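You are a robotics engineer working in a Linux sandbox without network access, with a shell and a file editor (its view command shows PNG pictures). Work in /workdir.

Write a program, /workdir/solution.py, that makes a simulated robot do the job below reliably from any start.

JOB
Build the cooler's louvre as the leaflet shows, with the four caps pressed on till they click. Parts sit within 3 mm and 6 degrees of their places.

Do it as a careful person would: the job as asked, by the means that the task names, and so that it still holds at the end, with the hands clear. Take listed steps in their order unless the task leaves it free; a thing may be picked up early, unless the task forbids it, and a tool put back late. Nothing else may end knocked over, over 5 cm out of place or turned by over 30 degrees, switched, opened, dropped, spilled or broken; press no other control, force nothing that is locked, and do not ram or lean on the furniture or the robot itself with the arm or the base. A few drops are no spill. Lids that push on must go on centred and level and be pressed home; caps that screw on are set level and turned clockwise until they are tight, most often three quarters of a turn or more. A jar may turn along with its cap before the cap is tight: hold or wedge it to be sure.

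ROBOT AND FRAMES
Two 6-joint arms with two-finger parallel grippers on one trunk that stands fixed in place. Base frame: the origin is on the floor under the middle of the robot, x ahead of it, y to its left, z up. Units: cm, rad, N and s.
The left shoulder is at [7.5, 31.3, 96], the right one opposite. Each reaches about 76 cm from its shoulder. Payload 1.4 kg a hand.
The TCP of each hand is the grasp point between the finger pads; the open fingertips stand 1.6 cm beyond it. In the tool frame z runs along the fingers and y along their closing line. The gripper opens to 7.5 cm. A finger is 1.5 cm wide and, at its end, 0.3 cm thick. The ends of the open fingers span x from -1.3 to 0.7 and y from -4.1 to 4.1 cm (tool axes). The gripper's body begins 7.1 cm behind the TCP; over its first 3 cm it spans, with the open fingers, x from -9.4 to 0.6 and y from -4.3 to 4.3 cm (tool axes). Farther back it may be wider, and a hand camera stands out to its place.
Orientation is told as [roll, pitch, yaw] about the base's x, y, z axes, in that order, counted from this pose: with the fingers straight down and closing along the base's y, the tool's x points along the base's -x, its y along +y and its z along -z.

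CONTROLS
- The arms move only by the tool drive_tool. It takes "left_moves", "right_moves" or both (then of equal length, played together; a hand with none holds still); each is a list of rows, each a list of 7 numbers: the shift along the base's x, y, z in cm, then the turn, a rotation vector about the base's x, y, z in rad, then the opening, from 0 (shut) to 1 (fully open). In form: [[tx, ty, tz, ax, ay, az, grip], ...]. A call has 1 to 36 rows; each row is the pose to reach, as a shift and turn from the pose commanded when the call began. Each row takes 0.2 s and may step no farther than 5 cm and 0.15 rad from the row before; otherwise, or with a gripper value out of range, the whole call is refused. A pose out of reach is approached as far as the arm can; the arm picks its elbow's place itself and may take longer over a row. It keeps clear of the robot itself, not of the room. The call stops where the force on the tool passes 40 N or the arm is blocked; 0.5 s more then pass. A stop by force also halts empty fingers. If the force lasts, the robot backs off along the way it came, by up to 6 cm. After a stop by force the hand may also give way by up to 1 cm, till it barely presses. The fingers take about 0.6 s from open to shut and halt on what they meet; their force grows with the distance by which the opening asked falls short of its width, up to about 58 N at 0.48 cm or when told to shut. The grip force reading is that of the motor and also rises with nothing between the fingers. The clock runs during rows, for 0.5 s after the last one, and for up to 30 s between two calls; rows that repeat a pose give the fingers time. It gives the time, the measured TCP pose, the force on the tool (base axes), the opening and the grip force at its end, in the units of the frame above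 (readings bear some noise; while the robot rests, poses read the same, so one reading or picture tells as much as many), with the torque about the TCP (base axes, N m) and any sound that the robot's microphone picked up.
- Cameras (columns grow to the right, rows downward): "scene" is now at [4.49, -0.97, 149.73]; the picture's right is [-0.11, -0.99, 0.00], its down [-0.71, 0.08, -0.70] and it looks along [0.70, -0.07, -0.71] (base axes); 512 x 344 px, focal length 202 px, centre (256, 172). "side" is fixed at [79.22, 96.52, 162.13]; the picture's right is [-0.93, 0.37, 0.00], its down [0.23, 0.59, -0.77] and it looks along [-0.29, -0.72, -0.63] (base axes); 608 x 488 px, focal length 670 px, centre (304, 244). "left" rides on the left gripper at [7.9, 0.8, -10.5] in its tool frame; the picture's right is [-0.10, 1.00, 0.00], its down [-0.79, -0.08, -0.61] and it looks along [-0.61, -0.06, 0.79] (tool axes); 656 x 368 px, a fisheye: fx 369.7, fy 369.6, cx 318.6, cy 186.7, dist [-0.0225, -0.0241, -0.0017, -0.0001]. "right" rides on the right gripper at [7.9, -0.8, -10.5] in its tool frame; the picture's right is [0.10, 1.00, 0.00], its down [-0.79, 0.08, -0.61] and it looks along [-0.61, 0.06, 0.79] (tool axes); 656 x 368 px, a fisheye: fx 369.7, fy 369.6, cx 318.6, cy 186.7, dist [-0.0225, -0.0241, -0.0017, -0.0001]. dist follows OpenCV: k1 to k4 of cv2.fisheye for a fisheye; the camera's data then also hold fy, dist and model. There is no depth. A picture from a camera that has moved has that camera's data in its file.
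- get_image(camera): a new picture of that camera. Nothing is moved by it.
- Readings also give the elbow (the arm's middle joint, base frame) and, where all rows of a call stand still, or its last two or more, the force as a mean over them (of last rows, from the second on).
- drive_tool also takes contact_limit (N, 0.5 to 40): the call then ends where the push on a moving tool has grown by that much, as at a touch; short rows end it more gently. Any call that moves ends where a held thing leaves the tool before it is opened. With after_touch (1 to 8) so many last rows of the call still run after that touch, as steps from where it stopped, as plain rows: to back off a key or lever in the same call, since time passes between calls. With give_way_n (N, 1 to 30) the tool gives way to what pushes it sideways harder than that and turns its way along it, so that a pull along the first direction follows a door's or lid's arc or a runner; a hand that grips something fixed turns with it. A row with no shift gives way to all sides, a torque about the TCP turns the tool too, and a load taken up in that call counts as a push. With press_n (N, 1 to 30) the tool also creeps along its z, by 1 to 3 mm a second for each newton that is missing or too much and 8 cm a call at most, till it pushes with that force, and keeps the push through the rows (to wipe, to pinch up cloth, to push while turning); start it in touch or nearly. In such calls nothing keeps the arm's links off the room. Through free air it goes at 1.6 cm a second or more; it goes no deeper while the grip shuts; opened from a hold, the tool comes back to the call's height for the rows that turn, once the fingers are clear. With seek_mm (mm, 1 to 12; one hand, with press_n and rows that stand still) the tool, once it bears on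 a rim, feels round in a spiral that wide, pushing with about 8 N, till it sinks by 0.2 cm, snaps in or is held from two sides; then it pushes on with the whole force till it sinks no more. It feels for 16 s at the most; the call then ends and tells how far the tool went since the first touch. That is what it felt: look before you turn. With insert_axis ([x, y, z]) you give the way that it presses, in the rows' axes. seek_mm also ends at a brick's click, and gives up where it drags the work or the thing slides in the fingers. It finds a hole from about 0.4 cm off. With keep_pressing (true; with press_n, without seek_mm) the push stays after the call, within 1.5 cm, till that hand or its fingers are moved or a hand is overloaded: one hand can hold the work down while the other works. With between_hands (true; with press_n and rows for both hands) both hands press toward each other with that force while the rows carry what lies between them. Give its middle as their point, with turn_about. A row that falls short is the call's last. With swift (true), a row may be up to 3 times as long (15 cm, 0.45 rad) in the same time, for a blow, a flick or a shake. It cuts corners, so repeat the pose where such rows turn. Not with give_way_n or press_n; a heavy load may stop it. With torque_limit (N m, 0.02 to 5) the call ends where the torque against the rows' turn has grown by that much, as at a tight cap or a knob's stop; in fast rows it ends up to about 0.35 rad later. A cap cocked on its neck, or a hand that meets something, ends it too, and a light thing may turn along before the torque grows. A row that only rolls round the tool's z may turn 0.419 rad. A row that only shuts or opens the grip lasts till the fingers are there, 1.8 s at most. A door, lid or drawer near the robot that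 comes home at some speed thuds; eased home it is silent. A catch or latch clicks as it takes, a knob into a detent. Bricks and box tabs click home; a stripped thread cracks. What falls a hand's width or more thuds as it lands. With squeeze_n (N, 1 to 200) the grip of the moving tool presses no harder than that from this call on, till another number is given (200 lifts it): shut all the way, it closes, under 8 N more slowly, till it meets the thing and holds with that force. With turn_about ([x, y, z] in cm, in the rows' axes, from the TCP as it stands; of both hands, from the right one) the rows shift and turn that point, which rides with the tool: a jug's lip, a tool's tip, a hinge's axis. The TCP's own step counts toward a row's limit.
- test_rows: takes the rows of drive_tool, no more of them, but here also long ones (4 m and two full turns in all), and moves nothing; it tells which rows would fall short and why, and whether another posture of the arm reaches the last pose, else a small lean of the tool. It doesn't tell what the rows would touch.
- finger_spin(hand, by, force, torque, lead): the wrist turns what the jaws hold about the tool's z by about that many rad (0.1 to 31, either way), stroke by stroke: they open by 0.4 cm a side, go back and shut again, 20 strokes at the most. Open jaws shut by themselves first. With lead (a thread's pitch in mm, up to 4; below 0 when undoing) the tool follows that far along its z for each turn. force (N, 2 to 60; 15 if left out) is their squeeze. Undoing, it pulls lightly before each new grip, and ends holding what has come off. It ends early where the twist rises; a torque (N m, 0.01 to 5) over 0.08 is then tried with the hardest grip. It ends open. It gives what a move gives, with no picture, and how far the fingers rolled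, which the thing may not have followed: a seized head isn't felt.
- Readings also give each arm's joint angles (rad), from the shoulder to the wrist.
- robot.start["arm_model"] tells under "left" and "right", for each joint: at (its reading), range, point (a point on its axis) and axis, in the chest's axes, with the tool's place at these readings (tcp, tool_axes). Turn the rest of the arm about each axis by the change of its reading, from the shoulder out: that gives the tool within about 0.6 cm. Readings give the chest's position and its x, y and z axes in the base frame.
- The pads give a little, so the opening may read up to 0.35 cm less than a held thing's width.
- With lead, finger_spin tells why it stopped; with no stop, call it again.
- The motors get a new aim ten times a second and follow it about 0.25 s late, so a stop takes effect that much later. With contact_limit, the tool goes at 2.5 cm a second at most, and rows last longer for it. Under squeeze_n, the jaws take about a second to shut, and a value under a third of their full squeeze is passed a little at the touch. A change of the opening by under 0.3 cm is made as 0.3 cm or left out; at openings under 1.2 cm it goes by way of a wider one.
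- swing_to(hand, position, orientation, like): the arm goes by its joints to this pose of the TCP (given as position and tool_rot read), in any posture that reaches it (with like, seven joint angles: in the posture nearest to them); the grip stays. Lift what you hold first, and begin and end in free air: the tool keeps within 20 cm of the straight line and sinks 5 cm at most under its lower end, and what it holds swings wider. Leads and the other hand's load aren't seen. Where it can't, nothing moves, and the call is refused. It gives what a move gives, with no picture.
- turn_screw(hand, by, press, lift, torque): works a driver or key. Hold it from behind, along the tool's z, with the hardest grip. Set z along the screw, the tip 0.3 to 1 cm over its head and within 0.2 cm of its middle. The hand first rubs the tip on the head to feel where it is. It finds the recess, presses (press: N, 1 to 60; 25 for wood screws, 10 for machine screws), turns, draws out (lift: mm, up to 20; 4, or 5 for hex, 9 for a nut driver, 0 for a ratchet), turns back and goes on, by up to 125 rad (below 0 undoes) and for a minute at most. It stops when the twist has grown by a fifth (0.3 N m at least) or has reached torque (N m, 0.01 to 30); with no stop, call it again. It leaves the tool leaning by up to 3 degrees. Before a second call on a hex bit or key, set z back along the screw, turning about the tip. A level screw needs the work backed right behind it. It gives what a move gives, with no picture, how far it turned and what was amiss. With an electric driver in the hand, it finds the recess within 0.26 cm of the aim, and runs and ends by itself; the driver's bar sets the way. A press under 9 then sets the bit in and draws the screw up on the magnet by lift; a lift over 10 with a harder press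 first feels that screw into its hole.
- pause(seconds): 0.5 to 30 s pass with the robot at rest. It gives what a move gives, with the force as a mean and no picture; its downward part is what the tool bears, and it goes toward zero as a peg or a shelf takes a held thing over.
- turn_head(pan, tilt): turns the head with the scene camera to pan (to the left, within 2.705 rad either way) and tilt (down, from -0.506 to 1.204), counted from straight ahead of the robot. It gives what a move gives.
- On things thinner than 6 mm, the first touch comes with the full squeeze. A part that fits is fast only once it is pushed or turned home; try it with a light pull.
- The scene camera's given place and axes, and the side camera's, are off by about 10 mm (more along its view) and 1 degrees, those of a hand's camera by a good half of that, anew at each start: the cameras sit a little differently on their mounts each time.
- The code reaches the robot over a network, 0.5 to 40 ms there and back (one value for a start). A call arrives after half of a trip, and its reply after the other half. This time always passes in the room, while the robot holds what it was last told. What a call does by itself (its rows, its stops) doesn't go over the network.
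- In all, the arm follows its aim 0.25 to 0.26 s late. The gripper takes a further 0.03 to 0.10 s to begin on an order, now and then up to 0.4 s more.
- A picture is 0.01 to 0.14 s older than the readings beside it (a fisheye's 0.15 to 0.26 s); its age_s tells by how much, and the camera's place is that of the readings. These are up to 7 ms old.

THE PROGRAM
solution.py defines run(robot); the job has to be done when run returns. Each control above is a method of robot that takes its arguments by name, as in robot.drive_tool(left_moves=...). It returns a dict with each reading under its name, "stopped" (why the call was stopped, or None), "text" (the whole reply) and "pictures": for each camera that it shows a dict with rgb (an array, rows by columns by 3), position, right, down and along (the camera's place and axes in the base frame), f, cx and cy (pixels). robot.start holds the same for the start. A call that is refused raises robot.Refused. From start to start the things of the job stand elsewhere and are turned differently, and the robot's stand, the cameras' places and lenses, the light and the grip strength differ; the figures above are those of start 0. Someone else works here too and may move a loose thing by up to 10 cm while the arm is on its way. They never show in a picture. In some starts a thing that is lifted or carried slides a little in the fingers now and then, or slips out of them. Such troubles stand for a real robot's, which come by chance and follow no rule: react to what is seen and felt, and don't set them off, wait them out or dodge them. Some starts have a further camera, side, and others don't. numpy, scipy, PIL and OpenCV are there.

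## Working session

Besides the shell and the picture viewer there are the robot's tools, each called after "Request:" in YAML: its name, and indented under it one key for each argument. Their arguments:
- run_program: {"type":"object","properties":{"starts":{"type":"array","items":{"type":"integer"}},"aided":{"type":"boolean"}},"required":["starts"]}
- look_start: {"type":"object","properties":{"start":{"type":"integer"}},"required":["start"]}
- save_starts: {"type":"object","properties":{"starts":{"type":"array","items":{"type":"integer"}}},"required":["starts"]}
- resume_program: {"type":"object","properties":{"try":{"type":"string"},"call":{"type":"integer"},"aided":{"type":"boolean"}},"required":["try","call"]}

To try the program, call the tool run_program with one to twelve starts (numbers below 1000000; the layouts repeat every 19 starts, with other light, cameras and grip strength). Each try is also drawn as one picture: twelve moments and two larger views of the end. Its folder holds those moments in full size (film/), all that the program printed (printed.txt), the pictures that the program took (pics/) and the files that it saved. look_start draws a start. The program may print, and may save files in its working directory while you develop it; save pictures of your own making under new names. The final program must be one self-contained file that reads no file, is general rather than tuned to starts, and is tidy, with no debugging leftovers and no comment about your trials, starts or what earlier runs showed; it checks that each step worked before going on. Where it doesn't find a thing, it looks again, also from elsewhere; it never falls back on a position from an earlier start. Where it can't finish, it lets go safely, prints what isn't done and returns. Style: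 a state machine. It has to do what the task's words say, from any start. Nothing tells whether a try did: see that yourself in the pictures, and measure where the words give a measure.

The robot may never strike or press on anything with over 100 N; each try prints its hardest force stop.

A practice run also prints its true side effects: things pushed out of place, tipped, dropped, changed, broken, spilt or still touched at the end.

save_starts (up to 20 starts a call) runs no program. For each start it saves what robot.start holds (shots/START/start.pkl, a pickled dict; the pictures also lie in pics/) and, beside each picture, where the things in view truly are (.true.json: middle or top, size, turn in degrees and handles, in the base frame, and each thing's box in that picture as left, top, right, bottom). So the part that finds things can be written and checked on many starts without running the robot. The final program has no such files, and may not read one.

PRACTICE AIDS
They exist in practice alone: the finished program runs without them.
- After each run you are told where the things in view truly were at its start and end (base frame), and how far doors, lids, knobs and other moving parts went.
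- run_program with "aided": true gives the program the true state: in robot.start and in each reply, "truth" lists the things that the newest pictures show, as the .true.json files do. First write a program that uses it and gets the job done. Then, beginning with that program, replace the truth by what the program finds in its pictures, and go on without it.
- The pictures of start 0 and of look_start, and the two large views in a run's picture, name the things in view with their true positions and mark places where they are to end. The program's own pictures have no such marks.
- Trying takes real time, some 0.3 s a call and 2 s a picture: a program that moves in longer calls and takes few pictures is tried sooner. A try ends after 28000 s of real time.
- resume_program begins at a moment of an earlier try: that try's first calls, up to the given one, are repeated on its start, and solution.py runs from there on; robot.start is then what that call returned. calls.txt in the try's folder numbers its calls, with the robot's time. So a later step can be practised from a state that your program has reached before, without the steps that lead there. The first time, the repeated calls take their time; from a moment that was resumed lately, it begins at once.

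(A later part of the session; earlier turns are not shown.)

```bash
cd /workdir/runs; for s in 4 12; do echo == $s; grep -v "look\|home\|press \|take" 013_start$s/notes.txt | head -60| cut -c1-120; done; grep -h "snap\|pressed\|LEFT cap\|down\|HELD" 013_start3/notes.txt | tail -12 | cut -c1-130
```

```text
== 4
[18] found [8, 2, 1, 4]
[18] MOVE keeper strip right 5.42 lean -35 [ 0.34 -0.54 -0.77 -0.54  0.68  1.47]
[23] down [-0.03 -0.03  0.12  0.01 -0.   -0.  ] [-1.3 -0.4  0.9]
[24] shut 1.61 26.30 [-0.1   0.04  0.07  0.01  0.   -0.  ]
[39] line keeper strip [ 0.   -0.03 -0.21 -0.01 -0.    0.  ] [0.1 0.8 0.3]
[48] line keeper strip [ 0.06  0.01 -0.17 -0.    0.    0.  ] [-1.2  0.4 -0.7]
[49] lower 0.38 [ 0.07 -0.03  0.25 -0.    0.    0.  ] [-0.2 -0.6 -0.6]
[50] lower 0.00 [-0.02 -0.05  0.05 -0.    0.    0.  ] [2.4 1.9 0.1]
[52] in [0.12 0.02 1.15 0.   0.01 0.  ] [2.4 1.9 0.1]
[56] LEFT keeper strip [ 0.13 -0.12 -0.02 -0.04 -0.    0.  ] True
[56] MOVE keeper strip right 2.36 lean 0 [ 0.34  0.   -0.94 -0.61  0.    1.99]
[63] down [ 0.1   0.02  0.06 -0.   -0.   -0.  ] [-0.1  0.1  0.6]
[64] shut 1.30 30.30 [ 0.09  0.06  0.05  0.   -0.   -0.  ]
[78] line keeper strip [-0.1  -0.17 -0.19  0.01 -0.01  0.01] [ 0.3  0.4 -0.9]
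[84] line keeper strip [ 0.17 -0.03 -0.08  0.    0.    0.  ] [-1.2 -1.6  0.3]
[89] line keeper strip [-0.01 -0.05  0.03  0.    0.    0.  ] [-0.3  0.   0.6]
[90] lower 0.98 [ 0.44 -0.41  1.29 -0.01 -0.02  0.  ] [0.8 0.5 1.3]
[92] HELD UP [ 0.45 -0.42  1.87  0.   -0.03  0.  ]
[99] line keeper strip [ 0.08 -0.05  0.12 -0.01  0.01  0.  ] [-0.3 -1.  -0.3]
[106] line keeper strip [ 0.12 -0.05 -0.03  0.01  0.01  0.  ] [-0.8 -0.3 -0.4]
[110] line keeper strip [-0.19  0.14  0.04 -0.    0.01 -0.  ] [-0.3 -1.1 -1.3]
[120] line keeper strip [ 0.1  -0.03  0.16 -0.   -0.01  0.  ] [-0.3  0.8  0. ]
[121] lower 1.11 [ 0.24 -0.12  1.48 -0.   -0.01  0.  ] [1.4 1.1 0.7]
[123] HELD UP [ 0.23 -0.13  1.93 -0.   -0.02  0.  ]
[133] line keeper strip [ 0.18 -0.14 -0.01  0.    0.01 -0.  ] [ 0.3 -0.3 -0.7]
[142] line keeper strip [ 0.22 -0.12 -0.06 -0.07  0.   -0.01] [ 0.1 -0.1 -0.1]
[149] line keeper strip [-0.14  0.14  0.23  0.05  0.01 -0.  ] [ 0.  -0.5  0.9]
[154] line keeper strip [ 0.02 -0.05  0.05  0.01 -0.    0.  ] [ 0.  -0.3  0. ]
[155] lower 1.00 [ 0.12 -0.15  1.47 -0.   -0.   -0.  ] [0.4 1.4 2.9]
[157] HELD UP [ 0.21 -0.2   1.92 -0.   -0.02  0.  ]
[161] line keeper strip [ 0.16 -0.11  0.11 -0.    0.01  0.  ] [ 0.1 -0.8 -0.1]
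[165] line keeper strip [-0.01 -0.03 -0.03  0.   -0.01  0.  ] [-1.  -0.5 -0.2]
[166] lower 0.92 [ 0.11 -0.03  1.3  -0.   -0.    0.01] [ 0.8 -0.3  3.4]
[168] HELD UP [ 0.01  0.04  1.82 -0.02 -0.01  0.01]
[170] in [-0.01  0.04  1.81 -0.02 -0.01  0.01] [ 0.8 -0.3  3.4]
[174] LEFT keeper strip [ 0.01 -0.08 -0.05 -0.01 -0.    0.  ] False
[174] MOVE cap right 1.47 lean 0 [ 0.34  0.   -0.94 -0.5   0.    2.09]
[176] Traceback (most recent call last):
  File "solution.py", line 1654, in run
    try: _run(_Rec(robot))
         ~~~~^^^^^^^^^^^^^
  File "solution.py", line 1611, in run
    ~~~~^^^^^
    raise Lost(f"the {thing.kind.name} is not where it was")
<run_path>.Lost: the cap is not where it was

[176] cpu 32.90
== 12
[18] found [8, 2, 1, 4]
[18] MOVE keeper strip right 5.11 lean -35 [ 0.17 -0.56 -0.81 -0.3   0.66  1.44]
[43] down [-0.06  0.03 -0.26  0.    0.   -0.  ] [-2.6  1.3  3.2]
[44] shut 1.62 26.50 [-0.1   0.03 -0.21  0.01  0.01 -0.  ]
[56] line keeper strip [-0.1  -0.07 -0.04  0.01  0.01 -0.  ] [-0.4  0.4  0.3]
[60] line keeper strip [ 0.02 -0.01 -0.01 -0.   -0.    0.  ] [-1.  -0.1  0.6]
[61] lower 0.54 [ 0.03 -0.1   0.9  -0.01 -0.    0.  ] [-0.3 -0.5  0.7]
[63] HELD UP [-0.03 -0.06  2.01 -0.   -0.   -0.  ]
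[70] line keeper strip [ 0.03 -0.03 -0.12  0.    0.    0.01] [-0.1  0.1  0. ]
[78] line keeper strip [ 0.04  0.   -0.08  0.   -0.   -0.  ] [ 0.2 -0.4 -0.2]
[79] lower 0.47 [ 0.1  -0.1   0.95 -0.01 -0.01 -0.  ] [-0.9 -0.6  0.1]
[81] HELD UP [ 0.   -0.12  1.98 -0.01 -0.01 -0.  ]
[87] line keeper strip [ 0.1   0.01 -0.05  0.01 -0.01  0.01] [-0.2 -0.6  0.3]
[94] line keeper strip [-0.1  -0.03  0.06 -0.    0.   -0.01] [ 0.1 -1.1  0.5]
[102] line keeper strip [-0.02  0.02  0.07  0.   -0.    0.  ] [ 0.7 -0.5 -0.4]
[103] lower 0.62 [ 0.13 -0.09  0.94 -0.01 -0.   -0.  ] [0.3 0.4 0.3]
[104] lower 0.00 [ 0.16 -0.35  0.92 -0.02 -0.   -0.  ] [ 0.9 -0.4  1.1]
[106] HELD UP [ 0.21 -0.32  1.96 -0.02 -0.   -0.  ]
[115] line keeper strip [-0.05 -0.06 -0.16  0.01 -0.   -0.  ] [-0.3  0.4  0.3]
[125] line keeper strip [ 0.09 -0.03  0.12 -0.   -0.    0.  ] [-0.8 -0.3 -0.9]
[131] line keeper strip [ 0.04 -0.04  0.06 -0.   -0.   -0.  ] [1.9 1.9 0.7]
[132] lower 0.61 [ 0.12 -0.14  1.03 -0.01 -0.   -0.  ] [ 0.9  0.4 -0.5]
[134] HELD UP [ 0.05 -0.14  1.98 -0.01 -0.   -0.  ]
[136] in [-0.01 -0.13  1.98 -0.01 -0.   -0.  ] [ 0.9  0.4 -0.5]
[140] LEFT keeper strip [-0.11 -0.05  2.04 -0.01  0.   -0.01] True
[140] MOVE keeper strip right 1.82 lean 0 [ 0.17  0.   -0.98 -0.34  0.    1.94]
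[146] down [-0.1  -0.07  0.    0.    0.   -0.  ] [-0.2  0.1 -0.2]
[147] shut 1.33 27.10 [-0.04 -0.09  0.08  0.01 -0.   -0.  ]
[160] line keeper strip [ 0.16 -0.03 -0.09  0.01 -0.    0.01] [ 0.5 -0.3 -0.3]
[163] line keeper strip [ 0.09 -0.02 -0.01 -0.    0.   -0.  ] [-1.1 -0.1  0. ]
[172] line keeper strip [-0.04  0.04 -0.07  0.   -0.    0.  ] [ 0.2  0.6 -0.4]
[173] lower 0.88 [ 0.04 -0.08  1.28 -0.   -0.   -0.  ] [ 0.7 -0.5  2. ]
[175] HELD UP [ 0.1  -0.11  1.9  -0.   -0.01  0.  ]
[181] line keeper strip [-0.03  0.02  0.11 -0.   -0.   -0.  ] [ 0.9  1.3 -0.9]
[182] lower 1.06 [ 0.06 -0.04  1.25 -0.   -0.   -0.  ] [0.5 0.4 0.5]
[183] lower 0.11 [ 0.05 -0.01  0.24 -0.   -0.   -0.  ] [ 0.9 -0.5 -0.1]
[184] lower 0.00 [ 0.09 -0.01  0.21 -0.   -0.    0.  ] [0.7 1.  0.5]
[186] in [ 0.08 -0.05  0.78 -0.01 -0.01  0.  ] [0.7 1.  0.5]
[190] LEFT keeper strip [ 0.08 -0.11 -0.08 -0.02 -0.    0.  ] True
[190] MOVE cap right 1.42 lean 0 [ 0.34  0.   -0.94 -0.5   0.    2.09]
[197] down [-0.13  0.02 -0.16  0.    0.   -0.01] [-0.2 -0.4  3.8]
[198] shut 1.48 27.60 [-0.18  0.06 -0.17  0.    0.   -0.  ]
[206] line cap [ 0.03 -0.05 -0.17  0.    0.02  0.  ] [-0.2 -1.3  0.2]
[207] lower 0.00 [-0.02 -0.01 -0.19 -0.    0.    0.01] [ 0.1  0.2 -0.1]
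[209] in [-0.02 -0.07  0.25 -0.   -0.04  0.01] [ 0.1  0.2 -0.1]
[216] pressed [ 0.13 -0.02 -0.2   0.01 -0.04  0.01]
[221] LEFT cap [ 0.17 -0.06 -0.25 -0.02 -0.04  0.01] True
[221] MOVE cap right 3.78 lean 0 [ 0.77  0.   -0.64 -1.23  0.    1.9 ]
[226] down [ 0.14 -0.04  0.01  0.   -0.   -0.  ] [-0.9  0.1  0.8]
[227] shut 1.51 26.60 [-0.04 -0.04 -0.08  0.01  0.   -0.  ]
[242] line cap [ 0.01 -0.05  0.03 -0.02  0.06 -0.  ] [-0.9 -0.4  1.1]
[243] lower 0.00 [ 0.04 -0.04  0.32 -0.01  0.01  0.  ] [-0.8  0.   0.1]
[245] in [ 0.05 -0.2   0.94 -0.01  0.01  0.  ] [-0.8  0.   0.1]
[254] pressed [-0.33 -0.32 -0.08 -0.18  0.1   0.02]
[259] LEFT cap [-0.2  -0.46  0.02 -0.21  0.09  0.02] True
[259] MOVE cap right 2.49 lean 0 [ 0.57  0.   -0.82 -0.86  0.    2.05]
[264] down [-0.06 -0.01 -0.36  0.    0.    0.  ] [-1.2  0.9  3. ]
[265] shut 1.50 26.40 [-0.17  0.04 -0.36  0.01  0.01 -0.  ]
[278] line cap [-0.77 -0.19  0.32  0.03  0.04  0.03] [-0.7  0.1  0.1]
[284] line cap [-0.07  0.02  0.04  0.    0.01  0.01] [ 0.9 -0.8 -0.6]
[140] down [-0.07 -0.01 -0.05 -0.    0.   -0.  ] [-0.8  0.   4.7]
[160] press 20 [-0.16  0.2  -0.25  0.01  0.03  0.  ] [-0.67  0.08 17.95] heard: snap
[163] pressed [-0.07 -0.05 -0.09  0.01  0.09  0.01]
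[168] LEFT cap [-0.08 -0.1  -0.21 -0.01  0.04  0.01] True
[177] down [-0.05  0.   -0.36  0.   -0.   -0.  ] [-3.   1.   8.8]
[203] HELD UP [ 0.22 -0.08  0.94 -0.01 -0.02 -0.01]
[219] press 15 [-0.02  0.04 -0.21  0.01 -0.   -0.  ] [-0.41 -0.84 14.27] heard: snap
[223] pressed [ 0.17 -0.12  0.07  0.02 -0.02 -0.  ]
[228] LEFT cap [ 0.61 -0.42  0.58 -0.01 -0.04  0.  ] False
[237] down [-0.13  0.08 -0.23  0.    0.01 -0.  ] [-0.4  1.   2.4]
[272] pressed [ 0.07  0.05 -0.14  0.03  0.03  0.01]
[277] LEFT cap [ 0.16 -0.07 -0.16 -0.01 -0.03  0.02] True
```

View /workdir/runs/013_start3/look0120.jpg

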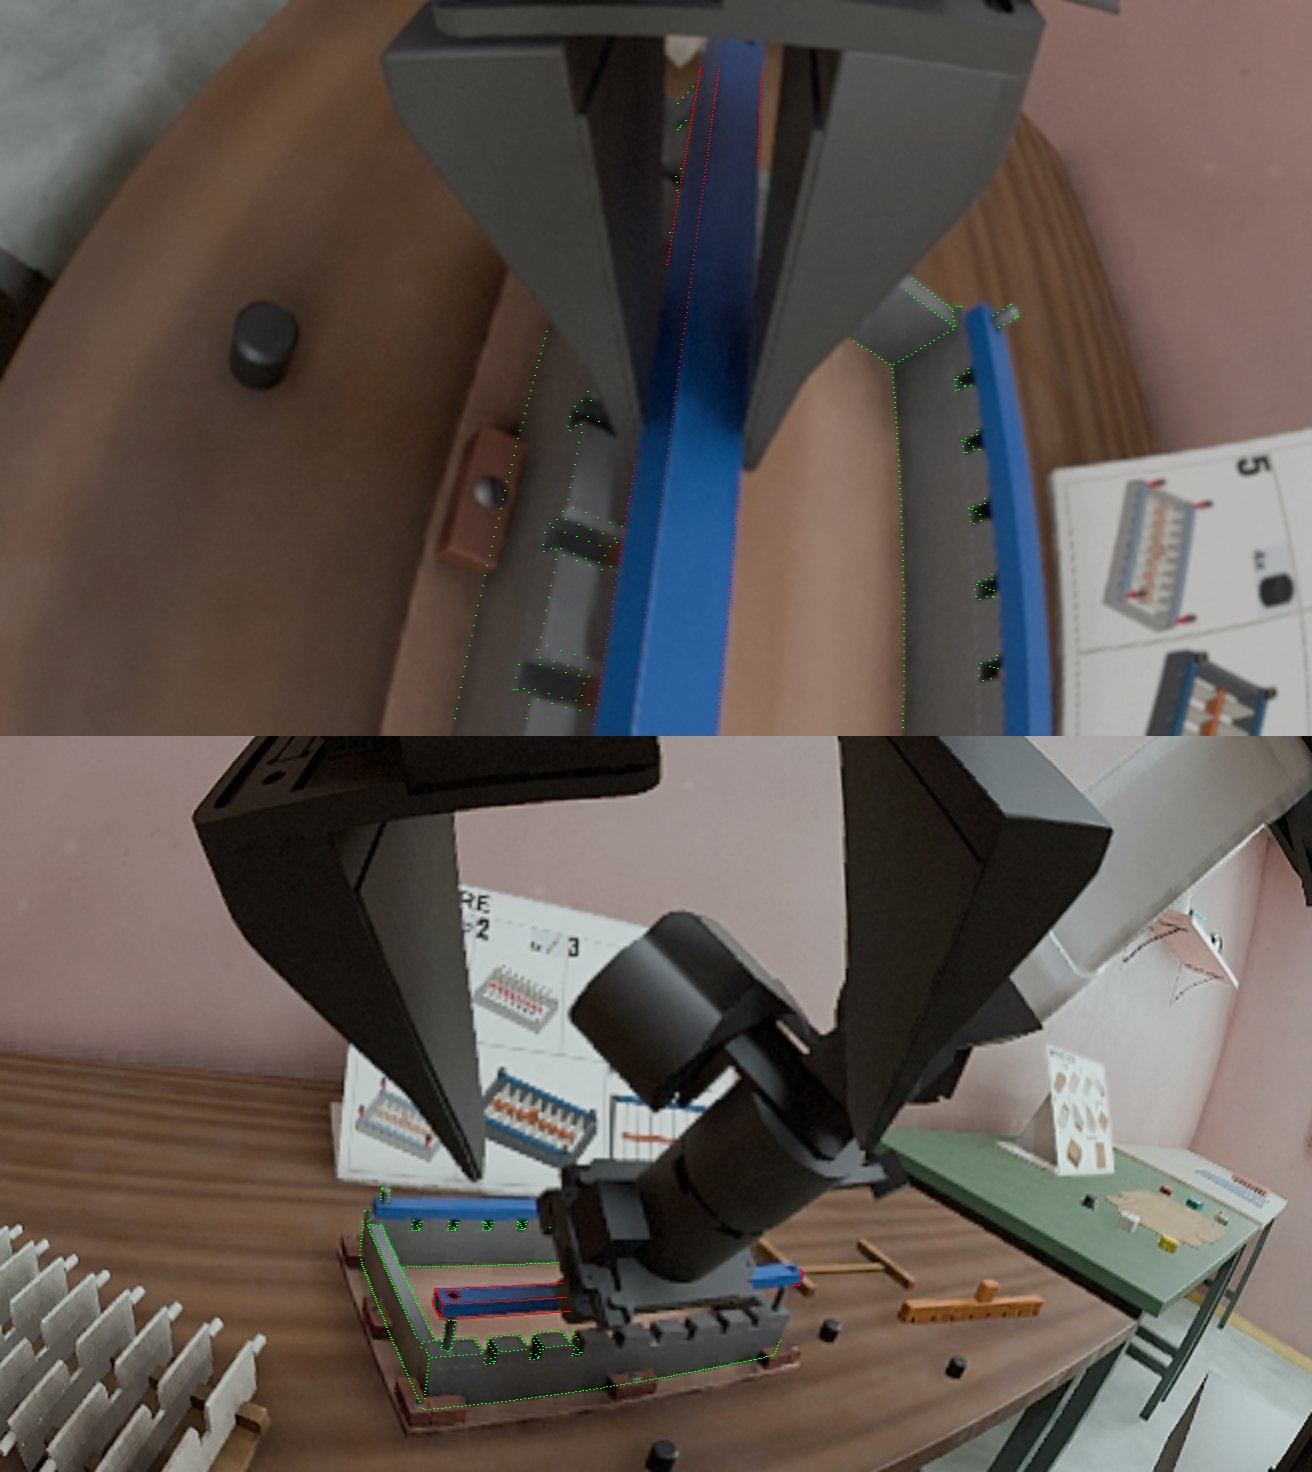

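```bash
cd /workdir; ls; ls src dev runs; wc -l src/*; cat build.py
```

```text
build.py
dev
pics
runs
shots
solution.py
src
start0
summ.py
dev:
core.py
crop.py
data.py
explib.py
finger.pkl
fingerfit.py
geo.py
kin0.py
mont.py
off.py
par.sh
rec.py
t1.py
t10.py
t11.py
t12.py
t13.py
t14.py
t15.py
t16.py
t2.py
t3.py
t4.py
t5.py
t6.py
t7.py
t8.py
t9.py
x1.py
x2.py
x3.py
x4.py
x5.py
x6.py
xlib.py

runs:
002_start3
003_start3
004_start3
005_start0
005_start1
005_start2
005_start3
005_start4
005_start5
005_start6
005_start7
005_start8
005_start9
006_start10
006_start11
006_start12
006_start13
006_start14
006_start15
006_start16
006_start17
006_start18
007_start0
008_start0
009_start23
009_start24
009_start26
009_start29
009_start36
010_start0
010_start12
010_start4
011_start0
011_start12
011_start4
012_start0
012_start4
013_start12
013_start3
013_start4

src:
a_geom.py
b_shape.py
c_view.py
d_fit.py
e_kin.py
f_parts.py
g_hand.py
h_world.py
i_find.py
j_plan.py
k_skills.py
l_job.py
   89 src/a_geom.py
  102 src/b_shape.py
   99 src/c_view.py
  131 src/d_fit.py
   64 src/e_kin.py
   98 src/f_parts.py
  221 src/g_hand.py
  170 src/h_world.py
  200 src/i_find.py
  203 src/j_plan.py
  157 src/k_skills.py
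   51 src/l_job.py
 1585 total
import sys,glob
src=''.join(open(f).read() for f in sorted(glob.glob('/workdir/src/[a-z]_*.py')))
if len(sys.argv)==1: src=''.join(l for l in src.splitlines(True) if not l.rstrip().endswith('#D'))
for f in sys.argv[1:]: src+='\n'+(open(f).read() if f.endswith('.py') else f)
open('/workdir/solution.py','w').write(src.rstrip()+'\n')
compile(src,'solution.py','exec'); print(len(src.split('\n')),'lines')
```

```bash
cd /workdir; cat src/a_geom.py src/b_shape.py src/c_view.py
```

```text
import cv2
import numpy as np
from scipy import ndimage
from scipy.spatial import ConvexHull, cKDTree
from scipy.spatial.distance import cdist
from scipy.spatial.transform import Rotation

# ---------------------------------------------------------------- rigid poses

EX, EY, EZ = np.eye(3)
DOWN = np.diag([-1.0, 1.0, -1.0])      # the tool's axes at roll = pitch = yaw = 0
DEG = np.pi / 180


def unit(v):
    return v / np.maximum(np.linalg.norm(v, axis=-1, keepdims=True), 1e-12)


def turn(vector):
    return cv2.Rodrigues(np.array(vector, float))[0]


def turn_of(rot):
    return Rotation.from_matrix(rot).as_rotvec()


def pose(position=(0, 0, 0), rot=None):
    T = np.eye(4)
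    T[:3, 3] = position
    if rot is not None:
        T[:3, :3] = rot
    return T


def level(position, yaw=0.0):
    return pose(position, turn(EZ * yaw))


def inv(T):
    return pose(-T[:3, :3].T @ T[:3, 3], T[:3, :3].T)


def apply(T, points):
    if T.ndim == 2:
        return np.asarray(points, float) @ T[:3, :3].T + T[:3, 3]
    return points @ np.swapaxes(T[..., :3, :3], -1, -2) + T[..., None, :3, 3]


def nudge(step):
    """The pose for six numbers: a shift and a rotation vector."""
    return pose(step[:3], turn(step[3:]))


def step_of(T):
    return np.r_[T[:3, 3], turn_of(T[:3, :3])]


def shifted(T, shift):
    T = T.copy()
    T[..., :3, 3] += shift
    return T


def change(start, end):
    """The shift and turn from one pose to another, in the base's axes."""
    return np.r_[end[:3, 3] - start[:3, 3], turn_of(end[:3, :3] @ start[:3, :3].T)]


def changed(T, step):
    return pose(T[:3, 3] + step[:3], turn(step[3:]) @ T[:3, :3])


def yaw_of(T):
    return np.arctan2(T[1, 0], T[0, 0])


def wrap(angle, period=2 * np.pi):
    return (angle + period / 2) % period - period / 2


def grid(*axes):
    return np.stack(np.meshgrid(*axes, indexing="ij"), -1).reshape(-1, len(axes))


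def span(half, step):
    n = int(round(half / step))
    return np.arange(-n, n + 1) * step


# ---------------------------------------------------------------- solid models

def box(low, high):
    return grid(*zip(low, high))


def prism(outline, axis, low, high):
    return np.array([np.insert(np.array(p, float), axis, c) for p in outline for c in (low, high)])


class Shape:
    """A union of convex blocks (corner lists) and rods (end, end, radius), with its edges."""

    def __init__(self, blocks, rods=(), rings=(), pitch=0.2):
        self.rods = [(np.array(a, float), np.array(b, float), r) for a, b, r in rods]
        self.pitch = pitch
        angles = np.arange(10) * np.pi / 5
        round_blocks = [np.vstack([self.circle(end, b - a, r, angles)[0] for end in (a, b)])
                        for a, b, r in self.rods]
        self.blocks = [np.unique(np.array(b, float), axis=0) for b in blocks] + round_blocks
        planes = [np.unique(ConvexHull(b).equations.round(5), axis=0) for b in self.blocks]
        self.planes = np.vstack(planes).astype(np.float32)
        self.firsts = np.cumsum([0] + [len(p) for p in planes[:-1]])
        self.corners = np.vstack(self.blocks)
        solid = self.blocks[:len(blocks)] or self.blocks
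        self.core = np.vstack([0.6 * b + 0.4 * b.mean(0) for b in solid])
        points, tangents = [np.zeros((0, 3))], [np.zeros((0, 3))]
        for corners, faces in zip(self.blocks[:len(blocks)], planes):
            on = np.abs(corners @ faces[:, :3].T + faces[:, 3]) < 1e-3
            for i, j in zip(*np.nonzero(np.triu(on.astype(int) @ on.T >= 2, 1))):
                line, way = self._line(corners[i], corners[j])
                n1, n2 = faces[on[i] & on[j], :3][:2]
                if n1 @ n2 < 0.95:
                    keep = self._is_crease(line, way[0], n1, n2)
                    points.append(line[keep])
                    tangents.append(way[keep])
        for centre, axis, r in list(rings) + [(e, b - a, r) for a, b, r in self.rods for e in (a, b)]:
            count = max(10, int(2 * np.pi * r / pitch))
            line, way = self.circle(centre, axis, r, np.arange(count) * 2 * np.pi / count)
            points.append(line)
            tangents.append(way)
        self.points, self.tangents = np.vstack(points), np.vstack(tangents)

    @staticmethod
    def circle(centre, axis, radius, angles):
        axis = unit(np.array(axis, float))
        u = unit(np.cross(axis, np.eye(3)[np.argmin(np.abs(axis))]))
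        out = np.outer(np.cos(angles), u) + np.outer(np.sin(angles), np.cross(axis, u))
        return centre + radius * out, np.cross(axis, out)

    def _line(self, a, b):
        count = max(1, int(np.linalg.norm(b - a) / self.pitch))
        part = (np.arange(count) + 0.5) / count
        return a + np.outer(part, b - a), np.tile(unit(b - a), (count, 1))

    def _is_crease(self, line, way, n1, n2):
        """False where a neighbouring block buries the edge or continues its face."""
        out = np.linalg.solve(np.array([n1, n2, way]), [[1, 1, -1], [1, -1, 1], [0, 0, 0]]).T
        filled = sum((self.depth(line + 0.02 * o) < 0).astype(int) for o in out)
        return filled % 2 == 0

    def depth(self, points):
        """About the distance of points from the solid, negative inside."""
        return np.maximum.reduceat(points @ self.planes[:, :3].T + self.planes[:, 3], self.firsts, 1).min(1)

    def edges(self, eye):
        """Points and directions along all creases and the rods' outlines as seen from eye."""
        points, tangents = [self.points], [self.tangents]
        for a, b, r in self.rods:
            side = r * unit(np.cross(b - a, eye - a))
            for s in (side, -side):
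                line, way = self._line(a + s, b + s)
                points.append(line)
                tangents.append(way)
        return np.vstack(points), np.vstack(tangents)

    def hides(self, eye, points, margin=-0.015):
        """Whether the solid, grown by margin, lies between eye and each point."""
        normals = self.planes[:, :3]
        room = (margin - self.planes[:, 3] - normals @ eye).astype(np.float32)
        rate = (points - eye).astype(np.float32) @ normals.T
        rate[np.abs(rate) < 1e-7] = 1e-7
        t = room / rate
        enter = np.maximum.reduceat(np.where(rate < 0, t, 0), self.firsts, 1)
        leave = np.minimum.reduceat(np.where(rate > 0, t, 1), self.firsts, 1)
        return (np.maximum(enter, 0) < np.minimum(leave, 1)).any(1)


class Wire:
    """Straight edges alone: (end, end, number of points)."""

    def __init__(self, lines):
        self.points = np.vstack([np.linspace(a, b, n) for a, b, n in lines])
        self.tangents = np.vstack([np.tile(unit(np.subtract(b, a)), (n, 1)) for a, b, n in lines])

    def edges(self, eye):
        return self.points, self.tangents

    def hides(self, eye, points, margin):
        return np.zeros(len(points), bool)


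# ---------------------------------------------------------------- pictures

def ramp(value, zero, one):
    return np.clip((value - zero) / (one - zero), 0, 1)


class Picture:
    """One fisheye picture of a hand camera; points are in the camera's axes."""

    def __init__(self, data):
        self.rgb = np.asarray(data["rgb"]).astype(np.float32)
        self.focal = np.float32([data["f"], data["fy"]])
        self.centre = np.float32([data["cx"], data["cy"]])
        self.dist = [float(k) for k in data["dist"]]
        self.size = np.array(self.rgb.shape[1::-1])
        self.tone = np.log(cv2.GaussianBlur(self.rgb, (0, 0), 0.7) + 25)
        self._responses, self._likeness = {}, {}

    def _bend(self, angle):
        k, t = self.dist, angle * angle
        return 1 + t * (k[0] + t * (k[1] + t * (k[2] + t * k[3])))

    def project(self, points):
        radius = np.sqrt(points[..., 0] ** 2 + points[..., 1] ** 2 + 1e-12)
        angle = np.arctan2(radius, points[..., 2])
        scale = angle * self._bend(np.minimum(angle, 1.3)) / radius
        return points[..., :2] * scale[..., None] * self.focal + self.centre

    def rays(self, pixels):
        flat = (np.asarray(pixels, float) - self.centre) / self.focal
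        bent = np.maximum(np.linalg.norm(flat, axis=-1), 1e-9)
        angle = bent
        for _ in range(6):
            angle = bent / self._bend(angle)
        return np.concatenate([flat * (np.sin(angle) / bent)[..., None], np.cos(angle)[..., None]], -1)

    def inside(self, pixels, border=3):
        within = (pixels > border) & (pixels < np.float32(self.size - 1 - border))
        return within[..., 0] & within[..., 1]

    @staticmethod
    def sample(image, pixels):
        shape = pixels.shape[:-1]
        flat = pixels.reshape(len(pixels), -1, 2).astype(np.float32)
        values = cv2.remap(image, flat[..., 0], flat[..., 1], cv2.INTER_LINEAR, borderMode=cv2.BORDER_REPLICATE)
        return values.reshape(shape + image.shape[2:])

    def response(self, blur=0):
        """For eight directions, how much each pixel looks like an edge across that direction."""
        if blur not in self._responses:
            if blur:
                layers = [cv2.GaussianBlur(cv2.dilate(m, np.ones((3, 3))), (0, 0), blur) for m in self.response()]
            else:
                gx, gy = (cv2.Sobel(self.tone, cv2.CV_32F, *order, scale=0.125) for order in ((1, 0), (0, 1)))
                xx, xy, yy = ((a * b).mean(2) for a, b in ((gx, gx), (gx, gy), (gy, gy)))
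                floor = 0.012 ** 2 + 3 * np.median(xx + yy)
                across = (np.cos(a) ** 2 * xx + np.sin(2 * a) * xy + np.sin(a) ** 2 * yy
                          for a in np.arange(8) * np.pi / 8)
                layers = [np.maximum(3 * part - 2 * (xx + yy), 0) / (xx + yy + floor) for part in across]
            self._responses[blur] = np.array(layers, np.float32)
        return self._responses[blur]

    def likeness(self, colour):
        """From 0 to 1, how well each pixel has that colour, judged against the table's wood."""
        if not self._likeness:
            red, green, blue = np.moveaxis(self.tone, -1, 0)
            warm = red - blue
            near = np.s_[:self.size[1] * 2 // 3]
            wood = warm[near] > min(0.25, np.percentile(warm[near], 70))
            wood_warm, wood_red, wood_green = (np.median(m[near][wood]) for m in (warm, red, green))
            plain = ramp(warm, 0.7 * wood_warm, 0.35 * wood_warm) * ramp(warm, -0.45, -0.3)
            blueness = ramp(warm, -0.2, -0.45)
            self._likeness = {
                "blue": blueness,
                "orange": ramp(warm - wood_warm, 0.15, 0.45) * ramp(red - wood_red, -0.25, 0.05),
                "white": plain * ramp(green - wood_green, 0.0, 0.35),
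                "cream": ramp(warm, 1.1 * wood_warm, 0.6 * wood_warm) * ramp(green - wood_green, 0.0, 0.3),
                "grey": plain * ramp(green - wood_green, 0.65, 0.4),
                "black": plain * ramp(red - wood_red, -0.25, -0.55) * (1 - cv2.dilate(blueness, np.ones((5, 5)))),
                "wood": ramp(warm, 0.4 * wood_warm, 0.7 * wood_warm)}
        return self._likeness[colour].astype(np.float32)

    def find_edges(self, pixels, normals, reach):
        """Along each normal, the offset in pixels of the likeliest edge, and a weight from 0 to 1."""
        steps = span(reach + 1.0, 0.5)
        lines = pixels[:, None] + steps[:, None] * normals[:, None]
        along = (normals[:, ::-1] * [1, -1])[:, None]
        profile = sum(self.sample(self.tone, lines + k * along) for k in (-1.2, 0, 1.2)) / 3
        slope = np.sqrt(((profile[:, 2:] - profile[:, :-2]) ** 2).mean(2))
        before, middle, after = slope[:, :-2], slope[:, 1:-1], slope[:, 2:]
        steps = steps[2:-2]
        strength = middle ** 2 / (middle ** 2 + 0.025 ** 2) * ((middle >= before) & (middle >= after))
        best = np.argmax(strength * np.sqrt(middle) * np.exp(-1.5 * (steps / reach) ** 2), 1)
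        pick = np.arange(len(best)), best
        curve = np.minimum(before[pick] - 2 * middle[pick] + after[pick], -1e-9)
        fine = np.clip(0.25 * (before[pick] - after[pick]) / curve, -0.25, 0.25)
        return steps[best] + fine, strength[pick]
```

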